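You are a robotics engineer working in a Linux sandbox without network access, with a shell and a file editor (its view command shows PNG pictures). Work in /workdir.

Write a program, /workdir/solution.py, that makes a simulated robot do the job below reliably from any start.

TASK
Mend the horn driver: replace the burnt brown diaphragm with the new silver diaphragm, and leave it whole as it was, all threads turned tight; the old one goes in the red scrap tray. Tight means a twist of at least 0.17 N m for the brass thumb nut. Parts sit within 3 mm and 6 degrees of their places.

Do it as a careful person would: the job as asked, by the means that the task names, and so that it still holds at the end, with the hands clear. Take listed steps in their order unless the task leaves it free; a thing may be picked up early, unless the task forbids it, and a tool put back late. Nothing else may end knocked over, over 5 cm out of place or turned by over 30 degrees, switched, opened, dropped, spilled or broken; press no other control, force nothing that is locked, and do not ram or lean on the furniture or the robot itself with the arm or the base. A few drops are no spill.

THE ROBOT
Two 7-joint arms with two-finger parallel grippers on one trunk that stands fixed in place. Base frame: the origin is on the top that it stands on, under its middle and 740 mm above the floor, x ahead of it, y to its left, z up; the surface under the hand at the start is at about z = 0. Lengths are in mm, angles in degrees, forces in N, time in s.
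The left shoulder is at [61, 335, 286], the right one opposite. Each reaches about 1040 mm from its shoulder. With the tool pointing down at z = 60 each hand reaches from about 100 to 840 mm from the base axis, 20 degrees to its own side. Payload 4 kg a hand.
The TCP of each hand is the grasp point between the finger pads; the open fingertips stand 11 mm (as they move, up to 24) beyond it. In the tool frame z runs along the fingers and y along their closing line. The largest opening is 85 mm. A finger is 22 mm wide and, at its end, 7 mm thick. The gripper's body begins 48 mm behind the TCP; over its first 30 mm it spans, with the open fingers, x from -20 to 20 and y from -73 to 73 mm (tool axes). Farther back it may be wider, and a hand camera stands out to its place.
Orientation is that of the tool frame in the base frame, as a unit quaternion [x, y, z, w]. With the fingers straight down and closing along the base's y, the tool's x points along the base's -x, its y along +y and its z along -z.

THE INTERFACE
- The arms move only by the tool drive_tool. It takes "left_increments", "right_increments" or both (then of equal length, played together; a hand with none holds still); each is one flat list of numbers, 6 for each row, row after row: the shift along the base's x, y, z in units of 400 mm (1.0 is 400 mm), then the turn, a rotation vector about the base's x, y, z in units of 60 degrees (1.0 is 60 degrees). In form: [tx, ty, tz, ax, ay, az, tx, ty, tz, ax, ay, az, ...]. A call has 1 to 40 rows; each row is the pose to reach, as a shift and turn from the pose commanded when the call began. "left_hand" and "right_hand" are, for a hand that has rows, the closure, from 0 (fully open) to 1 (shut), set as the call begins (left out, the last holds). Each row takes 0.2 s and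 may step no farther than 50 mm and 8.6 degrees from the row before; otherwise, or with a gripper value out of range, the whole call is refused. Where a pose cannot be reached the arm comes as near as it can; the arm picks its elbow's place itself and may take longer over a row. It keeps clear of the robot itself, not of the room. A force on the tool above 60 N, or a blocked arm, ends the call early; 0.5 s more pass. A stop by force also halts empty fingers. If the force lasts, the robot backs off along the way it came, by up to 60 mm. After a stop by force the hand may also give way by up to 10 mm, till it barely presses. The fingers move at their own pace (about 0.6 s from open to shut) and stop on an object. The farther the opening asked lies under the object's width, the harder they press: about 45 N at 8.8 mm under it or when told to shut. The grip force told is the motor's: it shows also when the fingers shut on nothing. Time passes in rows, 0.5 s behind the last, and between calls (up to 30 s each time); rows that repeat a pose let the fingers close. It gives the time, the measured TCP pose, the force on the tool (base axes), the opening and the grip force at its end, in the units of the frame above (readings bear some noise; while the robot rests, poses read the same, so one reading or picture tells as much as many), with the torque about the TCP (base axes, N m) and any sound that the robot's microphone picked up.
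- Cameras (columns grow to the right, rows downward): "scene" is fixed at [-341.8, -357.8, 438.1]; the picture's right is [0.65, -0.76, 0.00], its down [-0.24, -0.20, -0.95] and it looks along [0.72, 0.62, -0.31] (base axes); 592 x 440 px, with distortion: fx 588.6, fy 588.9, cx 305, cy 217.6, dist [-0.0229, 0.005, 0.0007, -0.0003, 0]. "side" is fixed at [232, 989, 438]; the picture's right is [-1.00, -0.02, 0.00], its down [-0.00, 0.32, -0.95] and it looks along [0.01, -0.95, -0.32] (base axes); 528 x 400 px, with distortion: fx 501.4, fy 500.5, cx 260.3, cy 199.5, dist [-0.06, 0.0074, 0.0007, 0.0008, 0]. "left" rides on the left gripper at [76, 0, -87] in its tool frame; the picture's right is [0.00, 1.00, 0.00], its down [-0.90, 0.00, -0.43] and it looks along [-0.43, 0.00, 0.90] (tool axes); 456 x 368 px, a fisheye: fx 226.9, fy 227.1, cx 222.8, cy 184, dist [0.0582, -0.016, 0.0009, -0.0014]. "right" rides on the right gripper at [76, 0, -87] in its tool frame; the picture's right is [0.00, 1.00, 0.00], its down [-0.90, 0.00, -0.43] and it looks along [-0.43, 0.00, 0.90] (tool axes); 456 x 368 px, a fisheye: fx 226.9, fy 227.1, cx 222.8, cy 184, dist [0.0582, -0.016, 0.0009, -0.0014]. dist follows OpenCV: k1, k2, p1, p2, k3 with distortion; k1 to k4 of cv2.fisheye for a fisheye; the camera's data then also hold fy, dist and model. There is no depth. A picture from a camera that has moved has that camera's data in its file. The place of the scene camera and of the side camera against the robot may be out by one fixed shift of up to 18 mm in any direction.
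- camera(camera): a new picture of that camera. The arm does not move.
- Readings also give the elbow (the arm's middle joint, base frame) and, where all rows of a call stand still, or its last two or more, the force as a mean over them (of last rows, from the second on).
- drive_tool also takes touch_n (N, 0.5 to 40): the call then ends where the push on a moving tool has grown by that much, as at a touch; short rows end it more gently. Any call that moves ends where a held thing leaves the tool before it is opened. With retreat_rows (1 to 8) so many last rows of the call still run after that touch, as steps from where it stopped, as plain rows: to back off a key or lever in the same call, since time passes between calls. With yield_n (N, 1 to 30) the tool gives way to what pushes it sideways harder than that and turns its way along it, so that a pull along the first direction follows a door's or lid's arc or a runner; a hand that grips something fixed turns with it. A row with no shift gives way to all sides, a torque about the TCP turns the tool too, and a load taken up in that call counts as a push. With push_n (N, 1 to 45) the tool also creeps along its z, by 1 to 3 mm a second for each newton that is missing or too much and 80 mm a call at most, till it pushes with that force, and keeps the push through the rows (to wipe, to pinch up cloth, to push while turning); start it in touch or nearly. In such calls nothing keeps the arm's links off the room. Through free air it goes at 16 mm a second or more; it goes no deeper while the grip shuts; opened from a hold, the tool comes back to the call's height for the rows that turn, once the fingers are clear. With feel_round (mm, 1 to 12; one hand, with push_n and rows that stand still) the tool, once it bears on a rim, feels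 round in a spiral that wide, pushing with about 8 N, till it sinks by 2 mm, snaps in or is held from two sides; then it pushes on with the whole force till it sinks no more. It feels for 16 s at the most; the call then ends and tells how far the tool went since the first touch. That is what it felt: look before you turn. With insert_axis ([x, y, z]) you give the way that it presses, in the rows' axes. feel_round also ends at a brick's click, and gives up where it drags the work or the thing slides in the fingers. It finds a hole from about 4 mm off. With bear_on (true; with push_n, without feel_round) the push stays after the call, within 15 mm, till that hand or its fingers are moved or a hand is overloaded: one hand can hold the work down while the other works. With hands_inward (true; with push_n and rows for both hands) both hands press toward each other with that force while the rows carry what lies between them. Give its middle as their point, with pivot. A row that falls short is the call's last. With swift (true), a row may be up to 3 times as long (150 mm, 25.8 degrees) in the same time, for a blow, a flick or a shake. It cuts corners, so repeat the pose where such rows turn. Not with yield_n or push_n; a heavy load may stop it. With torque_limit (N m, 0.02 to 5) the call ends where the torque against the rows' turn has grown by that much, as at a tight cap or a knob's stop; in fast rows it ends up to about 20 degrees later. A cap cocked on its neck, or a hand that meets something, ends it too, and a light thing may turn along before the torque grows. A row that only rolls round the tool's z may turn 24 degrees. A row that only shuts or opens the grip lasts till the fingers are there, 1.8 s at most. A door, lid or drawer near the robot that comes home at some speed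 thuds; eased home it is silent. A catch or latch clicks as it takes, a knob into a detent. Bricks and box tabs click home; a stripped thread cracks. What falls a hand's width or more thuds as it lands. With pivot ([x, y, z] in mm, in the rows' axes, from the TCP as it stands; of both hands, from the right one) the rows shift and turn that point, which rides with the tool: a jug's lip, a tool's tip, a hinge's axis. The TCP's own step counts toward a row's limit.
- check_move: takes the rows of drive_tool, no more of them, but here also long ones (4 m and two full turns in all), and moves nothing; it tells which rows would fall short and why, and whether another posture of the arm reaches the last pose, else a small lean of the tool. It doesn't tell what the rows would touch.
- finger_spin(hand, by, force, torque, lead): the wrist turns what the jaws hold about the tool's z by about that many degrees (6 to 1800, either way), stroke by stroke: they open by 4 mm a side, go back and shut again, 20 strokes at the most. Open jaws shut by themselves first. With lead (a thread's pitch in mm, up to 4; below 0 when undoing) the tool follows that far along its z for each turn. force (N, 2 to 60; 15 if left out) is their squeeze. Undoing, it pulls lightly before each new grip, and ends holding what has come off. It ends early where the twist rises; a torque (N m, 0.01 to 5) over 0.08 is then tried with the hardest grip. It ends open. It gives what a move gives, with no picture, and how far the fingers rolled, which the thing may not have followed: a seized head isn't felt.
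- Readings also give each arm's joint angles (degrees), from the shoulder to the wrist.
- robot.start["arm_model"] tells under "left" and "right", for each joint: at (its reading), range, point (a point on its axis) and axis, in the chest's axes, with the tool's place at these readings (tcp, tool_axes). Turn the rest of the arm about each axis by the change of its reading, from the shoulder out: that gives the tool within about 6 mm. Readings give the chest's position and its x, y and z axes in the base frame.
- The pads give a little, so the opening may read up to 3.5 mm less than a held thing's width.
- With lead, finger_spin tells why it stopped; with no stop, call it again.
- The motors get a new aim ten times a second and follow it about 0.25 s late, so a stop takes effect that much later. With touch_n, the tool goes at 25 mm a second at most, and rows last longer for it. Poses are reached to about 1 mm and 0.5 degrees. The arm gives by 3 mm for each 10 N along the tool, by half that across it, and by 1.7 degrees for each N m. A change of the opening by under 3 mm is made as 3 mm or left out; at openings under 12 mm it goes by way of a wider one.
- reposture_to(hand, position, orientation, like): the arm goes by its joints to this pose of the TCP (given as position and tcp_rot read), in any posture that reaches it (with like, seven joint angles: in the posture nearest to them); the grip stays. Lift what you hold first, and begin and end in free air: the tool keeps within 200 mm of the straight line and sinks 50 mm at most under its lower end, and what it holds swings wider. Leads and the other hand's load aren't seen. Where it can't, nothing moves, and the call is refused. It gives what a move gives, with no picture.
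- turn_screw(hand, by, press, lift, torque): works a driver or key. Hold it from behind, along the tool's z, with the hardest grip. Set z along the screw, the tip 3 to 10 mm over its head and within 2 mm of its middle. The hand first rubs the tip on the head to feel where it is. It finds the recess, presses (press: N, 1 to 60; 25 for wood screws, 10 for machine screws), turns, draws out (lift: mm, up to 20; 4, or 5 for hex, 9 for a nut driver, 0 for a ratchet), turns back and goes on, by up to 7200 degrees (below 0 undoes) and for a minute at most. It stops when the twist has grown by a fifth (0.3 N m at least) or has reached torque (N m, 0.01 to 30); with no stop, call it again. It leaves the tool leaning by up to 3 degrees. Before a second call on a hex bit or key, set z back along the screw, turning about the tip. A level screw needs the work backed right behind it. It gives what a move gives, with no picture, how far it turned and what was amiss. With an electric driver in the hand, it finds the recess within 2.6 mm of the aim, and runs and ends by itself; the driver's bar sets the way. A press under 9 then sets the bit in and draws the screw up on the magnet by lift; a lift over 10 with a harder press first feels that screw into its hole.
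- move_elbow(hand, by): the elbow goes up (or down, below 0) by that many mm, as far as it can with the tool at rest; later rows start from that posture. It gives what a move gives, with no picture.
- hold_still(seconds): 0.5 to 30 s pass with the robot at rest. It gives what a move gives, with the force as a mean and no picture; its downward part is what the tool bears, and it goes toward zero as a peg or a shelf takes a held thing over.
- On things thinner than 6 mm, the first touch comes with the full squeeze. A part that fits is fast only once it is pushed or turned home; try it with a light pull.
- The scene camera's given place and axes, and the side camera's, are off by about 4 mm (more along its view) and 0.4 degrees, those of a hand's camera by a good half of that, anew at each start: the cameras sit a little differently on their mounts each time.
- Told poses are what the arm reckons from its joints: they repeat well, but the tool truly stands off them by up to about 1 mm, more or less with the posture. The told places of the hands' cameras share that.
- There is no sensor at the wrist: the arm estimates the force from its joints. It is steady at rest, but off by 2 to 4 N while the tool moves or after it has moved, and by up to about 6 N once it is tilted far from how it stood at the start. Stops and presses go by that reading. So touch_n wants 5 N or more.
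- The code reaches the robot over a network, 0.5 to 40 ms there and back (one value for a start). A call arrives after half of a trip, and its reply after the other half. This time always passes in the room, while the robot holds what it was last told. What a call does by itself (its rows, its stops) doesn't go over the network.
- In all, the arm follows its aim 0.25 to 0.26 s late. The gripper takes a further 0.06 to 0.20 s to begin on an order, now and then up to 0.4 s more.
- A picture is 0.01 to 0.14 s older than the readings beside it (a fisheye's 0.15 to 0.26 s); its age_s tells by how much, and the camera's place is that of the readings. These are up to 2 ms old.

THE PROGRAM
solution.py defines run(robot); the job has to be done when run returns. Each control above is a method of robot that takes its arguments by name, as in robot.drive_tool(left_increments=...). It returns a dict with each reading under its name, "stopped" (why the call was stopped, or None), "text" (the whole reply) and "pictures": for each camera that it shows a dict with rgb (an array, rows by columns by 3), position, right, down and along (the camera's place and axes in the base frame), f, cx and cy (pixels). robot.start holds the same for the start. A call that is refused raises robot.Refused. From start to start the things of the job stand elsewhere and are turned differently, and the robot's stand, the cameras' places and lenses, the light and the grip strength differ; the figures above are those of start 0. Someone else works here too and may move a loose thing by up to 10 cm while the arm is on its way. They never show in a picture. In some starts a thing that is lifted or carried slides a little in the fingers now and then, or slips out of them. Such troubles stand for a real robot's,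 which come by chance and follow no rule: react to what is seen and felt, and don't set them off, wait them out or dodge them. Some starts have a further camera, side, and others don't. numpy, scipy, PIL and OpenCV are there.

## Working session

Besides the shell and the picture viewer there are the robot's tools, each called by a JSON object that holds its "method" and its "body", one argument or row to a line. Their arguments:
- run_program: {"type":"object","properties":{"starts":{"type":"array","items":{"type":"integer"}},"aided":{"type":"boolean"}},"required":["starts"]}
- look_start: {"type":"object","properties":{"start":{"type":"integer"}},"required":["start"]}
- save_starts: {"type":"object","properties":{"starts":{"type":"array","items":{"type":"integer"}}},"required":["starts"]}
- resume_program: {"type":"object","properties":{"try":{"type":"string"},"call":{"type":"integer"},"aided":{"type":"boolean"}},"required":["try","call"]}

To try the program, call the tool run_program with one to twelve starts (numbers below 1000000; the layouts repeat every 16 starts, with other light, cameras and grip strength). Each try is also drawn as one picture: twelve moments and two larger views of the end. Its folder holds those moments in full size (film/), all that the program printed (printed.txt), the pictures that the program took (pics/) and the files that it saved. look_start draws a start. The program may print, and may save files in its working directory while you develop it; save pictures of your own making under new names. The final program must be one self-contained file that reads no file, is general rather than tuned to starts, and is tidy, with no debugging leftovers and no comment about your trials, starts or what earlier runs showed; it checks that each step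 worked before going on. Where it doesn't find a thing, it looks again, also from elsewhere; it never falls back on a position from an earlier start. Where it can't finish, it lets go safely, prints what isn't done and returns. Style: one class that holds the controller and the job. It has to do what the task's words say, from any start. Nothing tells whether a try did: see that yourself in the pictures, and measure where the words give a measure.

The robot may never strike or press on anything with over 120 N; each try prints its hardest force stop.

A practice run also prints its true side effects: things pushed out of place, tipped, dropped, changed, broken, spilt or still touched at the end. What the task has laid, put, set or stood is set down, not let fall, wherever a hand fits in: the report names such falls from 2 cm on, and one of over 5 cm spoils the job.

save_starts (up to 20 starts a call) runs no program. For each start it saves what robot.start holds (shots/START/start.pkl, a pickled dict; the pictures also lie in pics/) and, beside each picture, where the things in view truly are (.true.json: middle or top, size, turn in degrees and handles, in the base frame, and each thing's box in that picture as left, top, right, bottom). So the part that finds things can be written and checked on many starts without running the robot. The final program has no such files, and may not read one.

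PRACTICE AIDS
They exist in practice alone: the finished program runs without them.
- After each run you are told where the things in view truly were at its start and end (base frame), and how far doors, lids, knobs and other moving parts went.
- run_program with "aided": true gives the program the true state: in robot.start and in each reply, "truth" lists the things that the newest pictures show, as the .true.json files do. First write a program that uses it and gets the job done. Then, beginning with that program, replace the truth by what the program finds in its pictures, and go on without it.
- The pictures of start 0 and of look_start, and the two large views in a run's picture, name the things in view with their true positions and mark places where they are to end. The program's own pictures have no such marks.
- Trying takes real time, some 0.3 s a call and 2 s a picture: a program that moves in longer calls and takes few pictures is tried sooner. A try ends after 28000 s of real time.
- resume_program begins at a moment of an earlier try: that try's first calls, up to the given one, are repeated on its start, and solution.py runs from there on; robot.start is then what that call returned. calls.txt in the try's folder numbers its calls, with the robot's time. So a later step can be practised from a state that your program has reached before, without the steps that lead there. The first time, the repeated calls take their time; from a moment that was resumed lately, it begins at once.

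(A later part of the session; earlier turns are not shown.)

```bash
cd /workdir; ls; wc -l mend.py; sed -n 1,420p mend.py
```

```text
__pycache__
cam.py
dev.py
droptest.py
e1.py
e2.py
e3.py
ed.py
ev.py
lay.py
ld.py
mend.py
mend_012.py
mend_v1.py
mont.py
pics
pm.py
runs
shots
solution.py
start0
t1.py
t10.py
t11.py
t12.py
t13.py
t14.py
t15.py
t16.py
t17.py
t18.py
t19.py
t2.py
t20.py
t21.py
t22.py
t3.py
t4.py
t5.py
t6.py
t7.py
t8.py
t9.py
tail.py
tr.sh
vis.py
1230 mend.py
"""Mend the horn driver.

The four thumb nuts, the back cover and the clamp ring (with the pad that lies in it) come off and
are set on the table. The burnt diaphragm goes into the scrap tray, the new one into its seat with
the red terminal at the red mark, and the rest goes back on.

Poses are 4 x 4 matrices in the base frame (mm, degrees). The frame of a thing lies in the middle
of its underside. The heading of the tool is the side on which its camera stands.
"""
from functools import lru_cache
from types import SimpleNamespace

import cv2
import numpy as np
from scipy import ndimage
from scipy.optimize import least_squares
from scipy.spatial.transform import Rotation


# ---------------------------------------------------------------------------------------- geometry

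def frame(position=(0, 0, 0), heading=0.0, pitch=0.0):
    pose = np.eye(4)
    pose[:3, :3] = Rotation.from_euler("ZY", [heading, pitch], degrees=True).as_matrix()
    pose[:len(position), 3] = position
    return pose


def tool_frame(position, heading, lean=0.0):
    """The tool pointing down, its fingers swung toward the heading by the lean."""
    return frame(position, heading + 180, lean + 180)


def nudge(change):
    """The pose made of a shift and a rotation vector."""
    pose = frame(change[:3])
    pose[:3, :3] = Rotation.from_rotvec(change[3:6], degrees=True).as_matrix()
    return pose


def difference(start, end):
    """The shift and the rotation vector that lead from one pose to another."""
    turn = Rotation.from_matrix(end[:3, :3] @ start[:3, :3].T).as_rotvec(degrees=True)
    return end[:3, 3] - start[:3, 3], turn


def near(one, other, distance, angle=180):
    shift, turn = difference(one, other)
    return np.linalg.norm(shift) <= distance and np.linalg.norm(turn) <= angle


def shifted(pose, shift):
    pose = pose.copy()
    pose[:len(shift), 3] += shift
    return pose


def raised(pose, height):
    return shifted(pose, (0, 0, height))


def moved(pose, points):
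    return np.asarray(points) @ pose[:3, :3].T + pose[:3, 3]


def bearing(vector):
    return np.degrees(np.arctan2(vector[1], vector[0]))


def towards(angle):
    return np.stack([np.cos(np.radians(angle)), np.sin(np.radians(angle))], -1)


def wrap(angle):
    return (angle + 180) % 360 - 180


def box(*ranges, spacing=9):
    """Points on the faces of a box."""
    axes = [np.linspace(low, high, int(np.ceil((high - low) / spacing)) + 1) for low, high in ranges]
    points = np.stack(np.meshgrid(*axes), -1).reshape(-1, 3)
    return points[(points[:, :, None] == np.array(ranges)).any((1, 2))]


def circles(radii, heights, count=36):
    """Points on circles round the z axis."""
    ring = towards(np.arange(count) * 360 / count)
    return np.vstack([np.c_[radius * ring, np.full(count, z)] for radius in radii for z in heights])


def arc(radius, low, high, centre=(0, 0), middle=0, span=360):
    """Part of an outline: rows of x, y, the outward normal, and the heights between which the wall stands."""
    count = max(5, int(2 * np.radians(span) * radius ** 0.5))
    normals = towards(middle + span * ((np.arange(count) + 0.5) / count - 0.5))
    return np.c_[centre + radius * normals, normals, np.tile([low, high], (count, 1))]


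def flanks(direction, inner, outer, half_width, low, high):
    """Part of an outline: the two sides of a spoke."""
    along, across = towards(direction), towards(direction + 90)
    return np.array([[*(along * distance + across * side * half_width), *(across * side), low, high]
                     for distance in np.linspace(inner, outer, 5) for side in (-1, 1)])


# ------------------------------------------------------------------------------------------ things

STUD_RADIUS, STUD_TOP = 45.5, 81
STUD_ANGLES = (45, 225, 135, 315)       # in the crosswise order in which the nuts are worked
THREAD_PITCH, THREAD_LENGTH = 0.8, 5
RUN_DOWN = 1900                         # degrees that a nut goes on freely
TIGHTENING_TORQUE, LEAST_TORQUE = 0.26, 0.19


def spider(radius, body_height, arm_height):
    """The outline of a round body with four arms that end in eyes for the studs."""
    return np.vstack([piece for angle in STUD_ANGLES for piece in (
        arc(radius, 0.5, body_height, middle=angle + 45, span=50),
        flanks(angle, 32, 39, 6, 0.5, arm_height),
        arc(7.8, 0.5, arm_height, STUD_RADIUS * towards(angle), angle, 220))])


def kind(colour, radius, extent, height, outline=None, mark=None, seat=None, grip_at=0, turns=(0,), play=0):
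    """What is known of a thing.

    radius is that of its round body and extent that of all of it. mark (colour, radius, height,
    how many, angle of the first) shows how it is turned. seat is its place in the driver. The
    fingertips go down to grip_at, at one of the turns, or on the table up to play beside them.
    """
    return SimpleNamespace(**locals())


def diaphragm(colour):
    outline = np.vstack([arc(28, 0.5, 11.7, middle=angle, span=150) for angle in (90, 270)]
                        + [flanks(angle, 30, 34.5, 5, 6, 12) for angle in (0, 180)])
    return kind(colour, 28, 41, 15, outline, ("pink", 32, 12, 1, 0), (0, 0, 44), 3.5, (0, 180), 40)


def thumb_nut(angle):
    outline = np.vstack([arc(10.9, 13.5, 24), arc(10.6, 24, 24)])
    return kind("brass", 11, 11, 25, outline, None, (*STUD_RADIUS * towards(angle), 71), 15, ANY_TURN)


ANY_TURN = tuple(range(0, 360, 30))
NUTS = [f"nut {number}" for number in (1, 2, 3, 4)]
THINGS = {
    "driver": kind("solid", 54, 58, 97, np.vstack(
        [arc(54.3, 43.5, 43.5, middle=angle + 45, span=56) for angle in STUD_ANGLES]
        + [arc(6.25, 44.3, 44.3, (x, 0), side, 110) for x in (-47, 47) for side in (90, 270)]),
        ("pink", 47, 44, 1, 0)),
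    "tray": kind("red", 60, 92, 30),
    "old diaphragm": diaphragm("brown"),
    "new diaphragm": diaphragm("white"),
    "ring": kind("gaudy", 29, 54, 18, spider(29, 9.7, 9.7), ("blue", 37, 10, 4, 45), (0, 0, 56), 2.5, ANY_TURN[::3]),
    "pad": kind("yellow", 21, 21, 14, arc(21, 1, 13), None, (0, 0, 60), 7.5, ANY_TURN),
    "cover": kind("black", 29.5, 54, 16, spider(29.3, 13.2, 4.7), ("black", 37, 5, 4, 45), (0, 0, 66), 4, ANY_TURN[::3]),
    **{name: thumb_nut(angle) for name, angle in zip(NUTS, STUD_ANGLES)},
}
TRAY_FLOOR, TRAY_INSIDE, COVER_TOP = 4, 54, 82
LEAFLET_HALF, LEAFLET_HEIGHT, LEAFLET_SLOPE = np.array([210, 96.5]), 265, 1.73
NUT_HEAD = np.array([0, 0, 19])
NUT_SOLIDS = (circles([10.9], [13.5, 24], 18), circles([6], [0, 13.5], 18))
LYING_TILTS = (73, 90)
SETTLING_TILTS = {0: (0, 10), 73: (73,), 90: (90, 115), 180: (180,)}     # where a nut rests: from where it gets there


def middle(name, pose):
    return moved(pose, [0, 0, THINGS[name].height / 2])


def on_driver(pose):
    return pose[2, 3] > 35


def toppled(pose):
    return pose[2, 2] < 0.9


def tipped(ground, tilt):
    """The pose of a nut that rests at a tilt, with its head over a pose on the ground."""
    pose = frame(pitch=tilt) @ frame(-NUT_HEAD)
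    return ground @ raised(pose, -moved(pose, np.vstack(NUT_SOLIDS))[:, 2].min())


def ground_under(nut):
    """The pose on the ground from which a nut is tipped."""
    return frame((*moved(nut, NUT_HEAD)[:2], moved(nut, np.vstack(NUT_SOLIDS))[:, 2].min()), bearing(nut[:, 1]) - 90)


# ------------------------------------------------------------------------------------------- robot

SIDES = {"left": 1, "right": -1}
UPPER_ARM, FOREARM, HAND = 420, 314, 310
REACH = (258, 729)                      # from shoulder to wrist
TWIST_GIVE = 1.7                        # degrees for each N m
CAMERA_PLACE = np.array([76, 0, -87])
TRUNK = (((0, 0), 62, 125), ((55, 0), 40, 125), ((0, 0), 35, 265))     # upright cylinders: place, radius, height
LEANS = (0, 10, 20, 30, 40, 47, 53, 58, -15, -30)
RELAY_COST = 2                          # of setting a thing down to take it anew, against the strain of poses
HAND_BODY = np.vstack([box((-20, 20), (-73, 73), (-95, -48)), box((40, 108), (-20, 20), (-125, -72)),
                       box((-85, 0), (-45, 45), (-195, -160)), circles([45], range(-310, -77, 21))])

# Places of the wrist about its shoulder: inward swing, distance, height, the tool's twist and lean.
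REST = (10, 168, 901, 0, 30)
REST_JOINTS = [10, -10, 0, 60, 0, 100, 0]
LOOKOUTS = (REST, (25, 380, 800, 0, 30), (45, 320, 835, 0, 20), (70, 295, 810, 0, 0), (25, 280, 810, 0, 0))

# The table is mapped in square cells. What isn't seen to be bare counts as this high.
CELL = 2.5
CELLS = np.stack(np.meshgrid(np.arange(-200, 1300, CELL), np.arange(-750, 750, CELL), indexing="ij"), -1)
UNKNOWN_HEIGHT = 110


def fingertip(opening):
    """How far the fingertips stand beyond the TCP."""
    return np.interp(opening, [20, 40, 55, 70, 85], [24, 22.3, 20, 16.2, 11])


@lru_cache
def hand_hull(opening):
    half, tip = opening / 2, fingertip(opening)
    finger = np.vstack([box((-11, 11), (half, half + 8), (tip - 36, tip), spacing=5),
                        box((-14, 14), (half, half + 20), (tip - 48, tip - 34)),
                        box((-14, 14), (half, half + 32), (-48, tip - 46))])
    return np.vstack([finger, finger * [1, -1, 1], HAND_BODY])


def grasps_of(name, pose):
    """Poses of the tool, in a thing's frame, in which it can hold that thing where it rests."""
    thing = THINGS[name]
    if toppled(pose):       # across the head or from end to end, also with the edges of the pads
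        ground, slides = np.linalg.inv(pose) @ ground_under(pose), (0, -6, 6)
        ahead = middle(name, np.linalg.inv(ground))[0]
        tips = [ground @ frame((ahead * abs(towards(turn)[1]), 0, 2.5), turn) for turn in ANY_TURN]
    else:
        slides = (0,)
        tips = [frame((0, 0, thing.grip_at), turn + aside)
                for turn in thing.turns for aside in sorted({0, -thing.play, thing.play}, key=abs)]
    back = frame((0, 0, -fingertip(2 * thing.radius)))
    return [tip @ tool_frame((8 * sine + slide, 0, 11 * abs(sine)), 0, lean) @ back
            for slide in slides for lean, sine in zip(LEANS, np.sin(np.radians(LEANS))) for tip in tips
            if slide == 0 or abs(lean) <= 20]


def cell_of(points):
    index = np.round((np.asarray(points)[..., :2] - CELLS[0, 0]) / CELL).astype(int)
    return tuple(np.clip(index, 0, np.array(CELLS.shape[:2]) - 1).T)


def distance_to(point):
    return np.hypot(CELLS[..., 0] - point[0], CELLS[..., 1] - point[1])


# ------------------------------------------------------------------------------------------ vision

def develop(shot, mount):
    """A hand camera's picture with the camera's pose and masks of colours, balanced on the green table."""
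    pose = np.eye(4)
    pose[:3] = np.stack([shot["right"], shot["down"], shot["along"], shot["position"]], 1)
    image = cv2.GaussianBlur(np.asarray(shot["rgb"], np.float32), (0, 0), 0.7)
    r, g, b = np.log(image + 8).transpose(2, 0, 1)
    greenish = (g - (r + b) / 2 > 0.12) & (abs(r - b) < 0.45) & (g > 3.5)
    if greenish.sum() < 200:
        greenish = g > 0
    warmth = (np.median((r - b)[greenish]) + 0.07) / 2
    red, blue, light = r - warmth - g, b + warmth - g, g - np.median(g[greenish])
    rows, columns = np.indices(g.shape) - np.array([shot["cy"], shot["cx"]])[:, None, None]
    table = (red < -0.1) & (blue < -0.06) & (red + blue < -0.24) & (blue > -0.45)
    grey = (abs(red) < 0.15) & (abs(blue) < 0.2) & ~table
    yellow = (blue < np.clip(light, 0, 0.3) - 0.45) & (red < 0.35) & ~table
    solid = ~table & (red < 0.55)
    labels, _ = ndimage.label(ndimage.binary_opening(solid & ~yellow, iterations=2))
    bulky = ndimage.binary_dilation((labels > 0) & (np.bincount(labels.ravel()) > 1200)[labels], iterations=2)
    colours = {
        "seen": (rows < 28) & (np.hypot(rows, columns) < 1.08 * shot["f"]),
        "table": table,
        "solid": solid,
        "black": grey & (light < -0.1),
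        "white": grey & (light > -0.1),
        "yellow": yellow,
        "brass": ndimage.binary_fill_holes(yellow | (solid & (light > 0.25) & ~bulky)),
        "blue": blue - red > 0.3,
        "gaudy": yellow | (blue - red > 0.3),
        "red": red > 0.55,
        "pink": (red > 0.2) & (red + blue > 0.15),
        "brown": (red > 0.15) & (red < 0.55) & (blue < -0.12) & (blue > -0.55) & (light < 0.05),
    }
    return dict(shot, pose=pose @ mount, image=image, colours=colours)


def project(picture, points):
    local = moved(np.linalg.inv(picture["pose"]), points)
    off_axis = np.linalg.norm(local[..., :2], axis=-1, keepdims=True) + 1e-9
    angle = np.minimum(np.arctan2(off_axis, local[..., 2:]), 1.4)
    bent = angle * np.polyval([*picture["dist"][3::-1], 1], angle ** 2)
    return local[..., :2] / off_axis * bent * [picture["f"], picture["fy"]] + [picture["cx"], picture["cy"]]


def sample(image, pixels, outside=0.0):
    columns, rows = np.moveaxis(pixels, -1, 0).astype(np.float32)
    return cv2.remap(image.astype(np.float32), columns, rows, cv2.INTER_LINEAR, borderValue=(outside,) * 3)


def colour_at(picture, colour, points):
    return sample(picture["colours"][colour], project(picture, points)[None])[0]


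def from_above(picture, height, *masks):
    """Masks of a picture laid onto the cells, as if all that they show lay at one height."""
    pixels = project(picture, np.dstack([CELLS, np.full(CELLS.shape[:2], height)]))
    return [sample(mask & picture["colours"]["seen"], pixels) for mask in masks]


def average(layer, kernel):
    return cv2.filter2D(layer.astype(np.float32), -1, (kernel / kernel.sum()).astype(np.float32))


def offsets(reach):
    """The places of the cells round a middle one."""
    steps = np.arange(-int(reach / CELL), int(reach / CELL) + 1) * CELL
    return np.stack(np.meshgrid(steps, steps, indexing="ij"), -1)


def find_blob(picture, thing, allowed, level=0):
    """The score and the place of the best patch of the thing's colour and size with free ground round it."""
    colours = picture["colours"]
    free = (colours["table"] | colours["red"] | (level > 0)) & ~colours[thing.colour]
    own, ground, seen = from_above(picture, level + thing.height / 2, colours[thing.colour], free, colours["seen"])
    distance = np.linalg.norm(offsets(thing.extent + 16), axis=2)
    around = (distance > thing.extent + 4) & (distance < thing.extent + 16)
    score = average(own, distance < 0.9 * thing.radius) * average(ground, around)
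    score *= allowed / np.maximum(average(seen, around), 0.7)
    place = CELLS[np.unravel_index(score.argmax(), score.shape)]
    for _ in range(3):
        weights = own * (distance_to(place) < thing.extent + 4) + 1e-12
        place = np.tensordot(weights, CELLS, 2) / weights.sum()
    return score.max(), place


def find_heading(picture, thing, pose):
    """The pose turned so that the thing's marks lie where the picture shows them."""
    colour, radius, height, count, first = thing.mark
    found = colour_at(picture, colour, moved(pose, circles([radius - 2, radius, radius + 2], [height], 360)))
    along = ndimage.gaussian_filter1d(found.reshape(-1, 360 // count).mean(0), 6, mode="wrap")
    return pose @ frame(heading=along.argmax() - first) if along.max() > 0.12 else None


def match_edges(picture, outline, pose, reach):
    """Points of an outline's silhouette, their normals in the picture, and the edges found along those."""
    eye = moved(np.linalg.inv(pose), picture["pose"][:3, 3])
    facing = ((eye[:2] - outline[:, :2]) * outline[:, 2:4]).sum(1) > 0
    points = np.c_[outline[:, :2], np.where(facing, outline[:, 4], outline[:, 5])]
    pixels = project(picture, moved(pose, points))
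    ahead = project(picture, moved(pose, points + 0.2 * np.c_[-outline[:, 3], outline[:, 2], 0 * facing])) - pixels
    normals = ahead[:, ::-1] * [-1, 1] / np.linalg.norm(ahead, axis=1, keepdims=True)
    steps = np.arange(-reach - 0.75, reach + 0.8, 0.25)
    profile = sample(picture["image"], pixels[:, None] + steps[:, None] * normals[:, None], np.nan)
    contrast = np.nan_to_num(np.linalg.norm(profile[:, 4:] - profile[:, :-4], axis=2))
    before, here, after, steps = contrast[:, :-2], contrast[:, 1:-1], contrast[:, 2:], steps[3:-3]
    peaks = here * (here >= before) * (here > after) * (1 - 0.5 * (steps / reach) ** 2)
    best = np.arange(len(points)), peaks.argmax(1)
    offset = steps[best[1]] + 0.125 * (after - before)[best] / np.maximum((2 * here - before - after)[best], 1e-6)
    found = peaks[best] > 5
    return points[found], normals[found], (pixels + offset[:, None] * normals)[found]


def misfit(picture, matches, pose):
    points, normals, pixels = matches
    return ((project(picture, moved(pose, points)) - pixels) * normals).sum(1)


def fit_outline(picture, outline, pose, reaches=(6, 3, 1.5), any_height=False):
    """Shift and turn an outline onto the picture's edges. Also gives the share of it that fits."""
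    free = np.array([1, 1, any_height])
    for reach in reaches:
        matches = match_edges(picture, outline, pose, reach)
        result = least_squares(lambda v: np.r_[misfit(picture, matches, pose @ frame(free * v[:3], v[3])), 0.1 * v],
                               np.zeros(4), loss="cauchy", f_scale=reach / 5)
        pose = pose @ frame(free * result.x[:3], result.x[3])
    return pose, (abs(result.fun[:-4]) < 0.7).sum() / len(outline)


def shows_colour(picture, thing, pose):
    top = moved(pose, circles([0.4 * thing.radius, 0.85 * thing.radius], [thing.outline[0, 5]]))
    return colour_at(picture, thing.colour, top).mean() > 0.4


def find_askew(picture, thing, seat):
    """The pose of a flat part that rests on the driver beside or above its seat, or None."""
    edges = np.minimum(cv2.morphologyEx(picture["image"], cv2.MORPH_GRADIENT, np.ones((3, 3))).sum(2), 60)
    guesses = [seat @ frame((*shift, rise), turn) for shift in offsets(25).reshape(-1, 2)
               for rise in np.arange(3, STUD_TOP + 4 - seat[2, 3], 6) for turn in range(-24, 25, 6)]
    guesses.sort(key=lambda pose: -sample(edges, project(picture, moved(pose, thing.outline[:, [0, 1, 5]]))[None]).mean())
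    fits = [fit_outline(picture, thing.outline, pose, (3, 1.5), any_height=True) for pose in guesses[:60]]
    pose, share = max(fits, key=lambda fit: fit[1] * shows_colour(picture, thing, fit[0]))
    return pose if share > 0.4 and on_driver(pose) and shows_colour(picture, thing, pose) else None


def fit_mount(pictures, poses):
    """How a camera truly sits on its mount, so that its pictures agree on where the driver stands; and how well."""
    outline, change = THINGS["driver"].outline, np.zeros(9)
    views = [(picture, fit_outline(picture, outline, pose, any_height=True)[0]) for picture, pose in zip(pictures, poses)]

    def corrected(v):
        return [(dict(picture, pose=picture["pose"] @ nudge(v)), poses[0] @ frame(v[6:8], v[8])) for picture in pictures]

    def errors(v):
        return np.concatenate([misfit(picture, found, pose) for (picture, pose), found in zip(corrected(v), matches)]
                              + [0.1 * v[:3], v[3:6]])

    for reach in (3, 3, 1.5):
        matches = [match_edges(picture, outline, pose, reach) for picture, pose in views]
        change = least_squares(errors, change, loss="soft_l1", f_scale=0.3).x
        views = corrected(change)
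    return nudge(change), (abs(errors(change)) < 0.7).sum() / len(outline) / len(pictures)


def nut_silhouette(picture, pose):
    drawn = np.zeros(picture["image"].shape[:2], np.uint8)
    for solid in NUT_SOLIDS:
        corners = np.round(16 * project(picture, moved(pose, solid))).astype(np.int32)
```

```bash
cd /workdir; sed -n 420,860p mend.py
```

```text
        corners = np.round(16 * project(picture, moved(pose, solid))).astype(np.int32)
        cv2.fillConvexPoly(drawn, cv2.convexHull(corners), 1, shift=4)
    return drawn


def nut_overlap(picture, pose):
    """How well a nut's silhouette covers the brass that is seen there, and the pixels between them."""
    drawn, seen = nut_silhouette(picture, pose), picture["colours"]["seen"]
    found = cv2.dilate(drawn, np.ones((25, 25), np.uint8)) & picture["colours"]["brass"] & seen
    drawn &= seen
    if not found.any() or not drawn.any():
        return 0, np.zeros(2)
    offset = cv2.findNonZero(found).mean(0) - cv2.findNonZero(drawn).mean(0)
    return (drawn & found).sum() / (drawn | found).sum(), offset.ravel()


def find_attitude(above, aslant, ground):
    """The pose of a nut that stands, lies or stands on its head near a pose on the ground, or None."""
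    pixels = project(above, ground[:3, 3] + [[0, 0, 0], [1, 0, 0], [0, 1, 0]])
    scale = np.linalg.inv(pixels[1:] - pixels[0])
    poses = [ground]
    for turn, tilt in [(0, 180)] + [(turn, tilt) for turn in range(0, 360, 4) for tilt in LYING_TILTS]:
        pose = tipped(ground @ frame(heading=turn), tilt)
        poses.append(shifted(pose, nut_overlap(above, pose)[1] @ scale))
    scores = [nut_overlap(above, pose)[0] + nut_overlap(aslant, pose)[0] for pose in poses]
    return poses[np.argmax(scores)] if max(scores) > 1.1 else None


def table_top(bare):
    """The cells that the bare ones enclose."""
    bare = ndimage.binary_opening(bare, iterations=4)
    labels, _ = ndimage.label(bare)
    largest = labels == np.bincount(labels[bare]).argmax()
    hull = cv2.convexHull(cv2.findNonZero(largest.astype(np.uint8)))
    return cv2.fillConvexPoly(np.zeros(bare.shape, np.uint8), hull, 1) > 0


def leaflet_points(pose):
    """Points on the leaning face of the leaflet and on its foot."""
    face = box((-LEAFLET_HALF[0], LEAFLET_HALF[0]), (0, 0), (0, LEAFLET_HEIGHT), spacing=20)
    face[:, 1] = face[:, 2] / LEAFLET_SLOPE - LEAFLET_HALF[1]
    return moved(pose, np.vstack([face, box(*zip(-LEAFLET_HALF, LEAFLET_HALF), (0, 0), spacing=40)]))


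def find_leaflet(bare, pictures):
    """The pose of the leaflet's stand: it hides the table under it, and has bare table in front and beside."""
    best_score, best_pose, table = 0.2, None, table_top(bare)
    for heading in range(0, 360, 2):
        local = offsets(260) @ frame(heading=heading)[:2, :2]
        outside = (abs(local) - LEAFLET_HALF).max(2)
        score = table * (average(bare, (outside > 0) & (outside < 20) & (local[..., 1] < 40))
                         - 2 * average(bare, (outside < 0) & (outside > -40)))
        pose = frame(CELLS[np.unravel_index(score.argmax(), score.shape)], heading)
        see_through = max(colour_at(picture, "table", leaflet_points(pose)).mean() for picture in pictures)
        if score.max() - see_through > best_score:
            best_score, best_pose = score.max() - see_through, pose
    return best_pose


# --------------------------------------------------------------------------------------------- job

class HornDriverMender:
    """One hand works at a time while the other rests. A hitch raises RuntimeError, and the step is tried again."""

    def __init__(self, robot):
        self.robot = robot
        self.readings = robot.start
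        self.shoulders = {}
        for hand in SIDES:
            joints = np.array(robot.start["arm_model"][hand]["point"]) + robot.start["chest position"]
            self.shoulders[hand] = np.r_[joints[0, :2], joints[1, 2]]
        self.hand = "right"
        self.mounts = {}                                    # corrections of the hands' cameras
        self.bare = np.zeros(CELLS.shape[:2], bool)         # cells with nothing unknown on them
        self.open_air = ~self.bare                          # cells well away from where a wall may stand
        self.leaflet = None
        self.loose = {}                                     # poses of the things that stand by themselves
        self.surroundings = {}                              # cells that were bare in the last picture of each
        self.mounted = {"old diaphragm", "ring", "cover", *NUTS}
        self.held = self.lost = None
        self.aim = np.eye(4)                                # the tool's pose that is being worked toward
        self.shunned = []                                   # hands and aims that have led to a hitch

    # ------------------------------------------------------------------------------------- the job

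    def run(self):
        steps = [("raise the hands", self.raise_hands), ("find the things", self.survey),
                 *[(f"unscrew {nut}", self.unscrew, nut) for nut in NUTS],
                 *[(f"take off the {name}", self.take_off, name) for name in ("cover", "ring")],
                 ("put the old diaphragm in the tray", self.scrap, "old diaphragm"),
                 *[(f"fit the {name}", self.install, name) for name in ("new diaphragm", "ring", "pad", "cover")],
                 *[(f"screw on {nut}", self.screw_on, nut) for nut in NUTS], ("tighten the nuts", self.tighten)]
        while steps and self.attempt(*steps[0]):
            steps.pop(0)
        left, self.lost = [step[0] for step in steps], None
        if not self.attempt("put down what is held", self.recover) and self.held is not None:
            self.drive([raised(self.tool(), -self.tool()[2, 3])], step=2, touch_n=7)
            self.release()
        if not self.attempt("withdraw", self.rest):
            left.append("take the hands clear")
        print("Not done: " + "; ".join(left) + "." if left else "The horn driver is mended.")

    def attempt(self, title, step, *arguments):
        for _ in range(8):
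            try:
                self.recover()
                step(*arguments)
                return True
            except (RuntimeError, ValueError, self.robot.Refused) as hitch:
                print(f"Hitch in '{title}': {hitch}")
                self.shunned.append((self.hand, self.aim))
        return False

    def raise_hands(self):
        for self.hand in SIDES:
            self.drive([raised(self.tool(), max(400 - self.tool()[2, 3], 0))])
        for self.hand in SIDES:
            pose = self.from_polar(*REST)
            self.call("reposture_to", position=pose[:3, 3].tolist(), like=REST_JOINTS,
                      orientation=Rotation.from_matrix(pose[:3, :3]).as_quat().tolist())
            self.expect_at(pose)

    def survey(self):
        pictures = list(self.look_around())
        between_the_arms = (CELLS[..., 0] < 250) & (abs(CELLS[..., 1]) < 400)
        self.open_air = ndimage.distance_transform_edt(table_top(self.bare) | between_the_arms) * CELL > 70
        self.leaflet = find_leaflet(self.bare, pictures)
        for picture in pictures:
            self.blank_leaflet(picture)
        for name in ("driver", "tray", "new diaphragm"):
            allowed = self.room_for(name) & ndimage.binary_dilation(~self.bare, iterations=3)
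            score, place = max((find_blob(picture, THINGS[name], allowed) for picture in pictures),
                               key=lambda found: found[0])
            if score > 0.5:
                self.note(name, frame(place))
            else:
                self.search(name)

    def unscrew(self, name):
        for _ in range(8):
            if name not in self.mounted:
                return self.confirm(name)
            self.reach_for(name)
            self.call("finger_spin", by=-900, lead=-THREAD_PITCH, force=45)
            if "come off" in self.readings["text"]:
                self.lift_out(name, grasps_of(name, self.seat(name))[0])
                self.set_aside()
        raise RuntimeError(f"{name} doesn't come off")

    def take_off(self, name):
        if name in self.mounted:
            self.pick(name, lambda: self.spots(name))
            self.set_aside()
        self.confirm(name)

    def scrap(self, name):
        def places():
            return [frame((*self.loose["tray"][:2, 3], TRAY_FLOOR), turn) for turn in ANY_TURN]

        for _ in range(5):
            if name in self.loose:
                self.sight(name)
                if near(self.loose[name], self.loose["tray"], TRAY_INSIDE - 15):
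                    return
            route = self.pick(name, places)
            if route.direct:
                goal = self.follow("tray", route.goal, route.grasp)
                self.set_down(goal)
                self.follow("tray", goal, route.grasp)
            else:
                self.set_on_table(route.goal)
        raise RuntimeError(f"the {name} isn't in the tray")

    def install(self, name):
        if name not in self.loose and self.is_seated(name):
            return
        if name not in self.loose and name not in self.mounted:
            self.search(name)
        self.bring_to_seat(name)
        self.release()
        if not self.is_seated(name):
            raise RuntimeError(f"the {name} doesn't sit in its place")

    def screw_on(self, name):
        """Start a nut and run it down to just short of the cover, which one nut alone would tip."""
        if name in self.mounted:
            self.unscrew(name)
        self.bring_to_seat(name)
        self.held = None
        jammed = self.spin_on(RUN_DOWN / 2)
        self.reach_for(name)
        if jammed or not self.holds_fast(name) or self.spin_on(RUN_DOWN / 2):
            raise RuntimeError(f"{name} hasn't taken its thread")

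    def tighten(self):
        """Turn the nuts on crosswise, a little at a time, until all bite. Then go round twice with the hardest grip."""
        slack = set(NUTS)
        for name in 10 * NUTS:
            if name in slack:
                self.reach_for(name)
                if self.spin_on(150):
                    slack.remove(name)
        if slack:
            raise RuntimeError("the nuts don't bite")
        for name in 2 * NUTS:
            self.reach_for(name)
            torques = []
            while len(torques) < 2 or np.mean(torques[-2:]) < LEAST_TORQUE:
                if len(torques) == 8:
                    raise RuntimeError(f"{name} doesn't get tight")
                torques.append(self.hard_twist(name))
        if not self.is_seated("cover", *NUTS):
            raise RuntimeError("the nuts don't hold the cover down evenly")

    def hard_twist(self, name):
        """Twist the nut between the fingers on. Gives the torque that falls away as they let go."""
        start = self.tool()
        self.set_opening(0)
        self.drive([self.tool() @ frame(heading=16)], turn_step=2)
        torque = self.reading("torque")[2]
        self.set_opening(2 * THINGS[name].radius + 10)
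        torque -= self.reading("torque")[2]
        self.drive([start])
        return torque

    def spin_on(self, angle):
        """Turn on the nut between the fingers. True if the twist reached the tightening torque."""
        self.call("finger_spin", by=angle, lead=THREAD_PITCH, force=15, torque=TIGHTENING_TORQUE)
        return "torque asked" in self.readings["text"]

    def holds_fast(self, name):
        """Whether the nut between the fingers withstands a light pull."""
        self.set_opening(2 * THINGS[name].radius - 5)
        start = self.tool()
        self.drive([raised(start, 3.5)], step=1)
        rise = (self.tool() - start)[2, 3]
        self.drive([start], step=1)
        self.set_opening(2 * THINGS[name].radius + 10)
        return rise < 1.8

    # ------------------------------------------------------------------------------------ handling

    def seat(self, name):
        return self.loose["driver"] @ frame(THINGS[name].seat)

    def where(self, name):
        return self.seat(name) if name in self.mounted else self.loose[name]

    def reach_for(self, name, goals=None):
        """Bring the open fingers round a thing, in a grasp that suits its seat or one of the goals. Gives the route."""
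        thing = THINGS[name]
        for _ in range(6):
            route = self.plan(name, goals() if goals else [self.seat(name)])
            self.switch_to(route.hand)
            if route.hand not in self.mounts:
                self.calibrate()
                continue
            anchor = "driver" if name in self.mounted else name
            upright = not toppled(self.loose[anchor])
            self.aim = self.where(name) @ route.grasp
            if self.sight(anchor, self.aim if upright else None) is None:
                self.confirm(anchor)
                continue
            target = self.where(name) @ route.grasp
            self.travel(target, 2 * thing.radius + 12)
            if upright:
                seen, share = fit_outline(self.look(), THINGS[anchor].outline, self.loose[anchor])
                if share < 0.15 or not near(seen, self.loose[anchor], 3):
                    continue
                self.home_in(raised(target, thing.height - thing.grip_at + 6))
            if self.lower(target) > 1.5:
                self.rise(30)
                raise RuntimeError(f"the fingers met something at the {name}")
            return route
        raise RuntimeError(f"the {name} can't be made out well enough")

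    def pick(self, name, goals=None):
        route = self.reach_for(name, goals)
        width = np.ptp(np.vstack(NUT_SOLIDS) @ route.grasp[:3, 1]) if name in NUTS else 2 * THINGS[name].radius
        self.set_opening(2 * THINGS[name].radius - 5)
        if self.reading("grip_width") > width + 2.6:
            self.set_opening(2 * THINGS[name].radius + 12)
            self.rise(40)
            raise RuntimeError(f"the fingers have caught more than the {name}")
        self.lift_out(name, route.grasp)
        return route

    def lift_out(self, name, grasp):
        """Lift what the fingers have shut on. Its place along the pads is noted, and how the camera sees that."""
        pose = self.where(name)
        seen, _ = fit_outline(self.look(), THINGS[name].outline, pose)
        along = towards(bearing(self.tool()[:, 0]))
        self.held = SimpleNamespace(name=name, grasp=grasp, seen=np.linalg.inv(self.tool()) @ seen,
                                    parallax=(seen - pose)[:2, 3] @ along)
        self.mounted.discard(name)
        self.loose.pop(name, None)
        self.drive([raised(self.tool(), max(STUD_TOP + 3 - pose[2, 3], 10) if on_driver(pose) else 10)], step=4)
        self.expect_held()

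    def expect_held(self):
        if self.held is None:
            return
        name = self.held.name
        if self.reading("grasp_force") < 1.5 or self.reading("grip_width") < 2 * THINGS[name].radius - 7:
            self.loose[name] = frame(self.tool()[:2, 3])
            self.held, self.lost = None, name
            raise RuntimeError(f"the {name} is not in the fingers")

    def recover(self):
        """Set down what the hand still holds, and find what has slipped from it."""
        if self.held is not None:
            self.set_aside()
        name = self.lost
        if name is not None and self.is_seated(name):
            self.mounted.add(name)
            del self.loose[name]
        elif name is not None:
            askew = self.recognise(self.look(), name, up_on_driver=True)
            if askew is not None:
                self.note(name, askew)
                self.set_on_table(self.pick(name, lambda: self.spots(name)).goal)
            self.confirm(name)
        self.lost = None

    def set_aside(self):
        """Set the held thing on the handiest free spot."""
        name, heights = self.held.name, self.heights()
        spots = self.spots(name)
        if name in NUTS:
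            spots = [tipped(spot, tilt) for spot in spots for tilts in SETTLING_TILTS.values() for tilt in tilts]
        costs = [(self.strain(self.hand, spot @ self.held.grasp, name, heights) + 100 * (1 - spot[2, 2])
                  + np.linalg.norm((spot - self.tool())[:2, 3]) / 200, spot) for spot in spots]
        cost, spot = min(costs, key=lambda entry: entry[0])
        if not np.isfinite(cost):
            raise RuntimeError(f"there is no room for the {name}")
        self.set_on_table(spot)

    def set_on_table(self, spot):
        extent, self.aim = THINGS[self.held.name].extent, spot @ self.held.grasp
        picture = self.look_at(spot, self.aim, extent)
        if colour_at(picture, "table", circles(np.linspace(4, extent + 6, 5), [0]) + spot[:3, 3] * [1, 1, 0]).mean() < 0.85:
            self.bare &= distance_to(spot[:, 3]) > extent
            raise RuntimeError("something lies on the spot that was free")
        self.set_down(spot)

    def set_down(self, place):
        name, target = self.held.name, place @ self.held.grasp
        self.travel(target)
        left = self.lower(raised(target, -3))
        if left > 3 + 10:
            self.rise(20)
            raise RuntimeError(f"the {name} met something on its way down")
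        if left < 1:
            self.lower(raised(target, -10))
        self.note(name, place)
        self.release()

    def bring_to_seat(self, name):
        for _ in range(5):
            route = self.pick(name)
            if route.direct:
                return self.insert()
            self.set_on_table(route.goal)
            self.confirm(name)
        raise RuntimeError(f"the {name} can't be brought to its place")

    def insert(self):
        """Lower the held part into its seat, by how it is seen to lie in the fingers."""
        name, thing = self.held.name, THINGS[self.held.name]
        self.follow("driver", self.seat(name), self.held.grasp)
        seen, _ = fit_outline(self.look(), thing.outline, self.tool() @ self.held.seen)
        if not near(seen, self.tool() @ self.held.seen, 1.5):
            raise RuntimeError(f"the {name} has slid in the fingers")
        seen = shifted(seen, -self.held.parallax * towards(bearing(self.tool()[:, 0])))
        target = raised(self.seat(name), THREAD_LENGTH if name in NUTS else 0) @ np.linalg.inv(seen) @ self.tool()
        self.travel(target)
        entry = {"new diaphragm": 6, "pad": 8}.get(name, STUD_TOP - thing.seat[2])
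        self.home_in(raised(target, entry + 2))
        if self.lower(raised(target, -2)) > 2 + 2:
            self.drive([self.tool()], push_n=8, feel_round=3)
            if (self.tool() - target)[2, 3] > 2:
                self.rise(entry + 5)
                raise RuntimeError(f"the {name} doesn't go down into its place")
        self.expect_held()
        self.mounted.add(name)

    def release(self):
        thing, self.held = THINGS[self.held.name], None
        self.set_opening(2 * thing.radius + 10)
        self.rise(thing.height)

    # ------------------------------------------------------------------------------------ planning

    def heights(self, *ignored):
        """How high things stand on each cell."""
        heights = np.where(self.bare, 0, UNKNOWN_HEIGHT).astype(np.float32)
        for name in {*self.loose, *self.mounted.intersection(NUTS)}.difference(ignored):
            thing, centre = THINGS[name], middle(name, self.where(name))
            margin, hollow = (8, TRAY_INSIDE) if name == "tray" else (6 if toppled(self.where(name)) else 2, 0)
            distance = distance_to(centre)
            covered = (distance < thing.extent + margin) & (distance >= hollow)
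            heights[covered] = np.maximum(heights[covered], centre[2] + thing.height / 2)
        if self.leaflet is not None:
            local = (CELLS - self.leaflet[:2, 3]) @ self.leaflet[:2, :2]
            covered = (abs(local) < LEAFLET_HALF + 12).all(2)
            heights[covered] = np.minimum((local[covered, 1] + LEAFLET_HALF[1] + 14) * LEAFLET_SLOPE, LEAFLET_HEIGHT + 8)
        for place, radius, height in (*TRUNK, *[(shoulder, 80, shoulder[2] - 20) for shoulder in self.shoulders.values()]):
            heights[distance_to(place) < radius] = height
        return heights

    def spots(self, name):
        """Poses for a thing on free table round the driver."""
        extent, heights = THINGS[name].extent, self.heights(name)
        room, elbow_room = (ndimage.distance_transform_edt(heights <= limit) * CELL for limit in (0, UNKNOWN_HEIGHT))
        cost = (distance_to(self.loose["driver"][:, 3]) + 8 * np.maximum(max(75, extent + 40) - room, 0)
                + 4 * np.maximum(130 - elbow_room, 0))
        cost[(room < extent + 20) | (distance_to(self.loose["tray"][:, 3]) < TRAY_INSIDE)] = np.inf
        cost[CELLS[..., 0] < 170] = np.inf
        spots = []
        while len(spots) < 12 and np.isfinite(cost.min()):
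            spots.append(CELLS[np.unravel_index(cost.argmin(), cost.shape)])
            cost[distance_to(spots[-1]) < 60] = np.inf
        if not spots:
            raise RuntimeError(f"there is no room for the {name}")
        return [frame(spot, turn) for spot in spots for turn in ANY_TURN]

    def costs(self, name, poses, grasps, hemmed_in=False):
        """The strain of holding a thing in each of the poses, with each hand, in each of the grasps."""
        heights = {False: self.heights(name), True: self.heights(name, "driver")}
        if hemmed_in:       # keep no margin to what stands next to it
            heights[False][self.surroundings.get(name, False) & (distance_to(poses[0][:, 3]) < THINGS[name].extent + 45)] = 0
        square = [grasp[2, 2] < -0.999 and round(bearing(grasp[:, 0])) % 360 in THINGS[name].turns for grasp in grasps]
        return np.array([[[self.strain(hand, pose @ grasp, name, heights[on_driver(pose)])
                           if fits or toppled(pose) or not on_driver(pose) else np.inf for grasp, fits in zip(grasps, square)]
                          for hand in SIDES] for pose in poses])

    def plan(self, name, goals):
        """The hand and grasp that take a thing to one of the goals, or else to a spot where it can be taken anew."""
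        start = self.where(name)
        grasps = grasps_of(name, start)
        taking = self.costs(name, [start], grasps)
```

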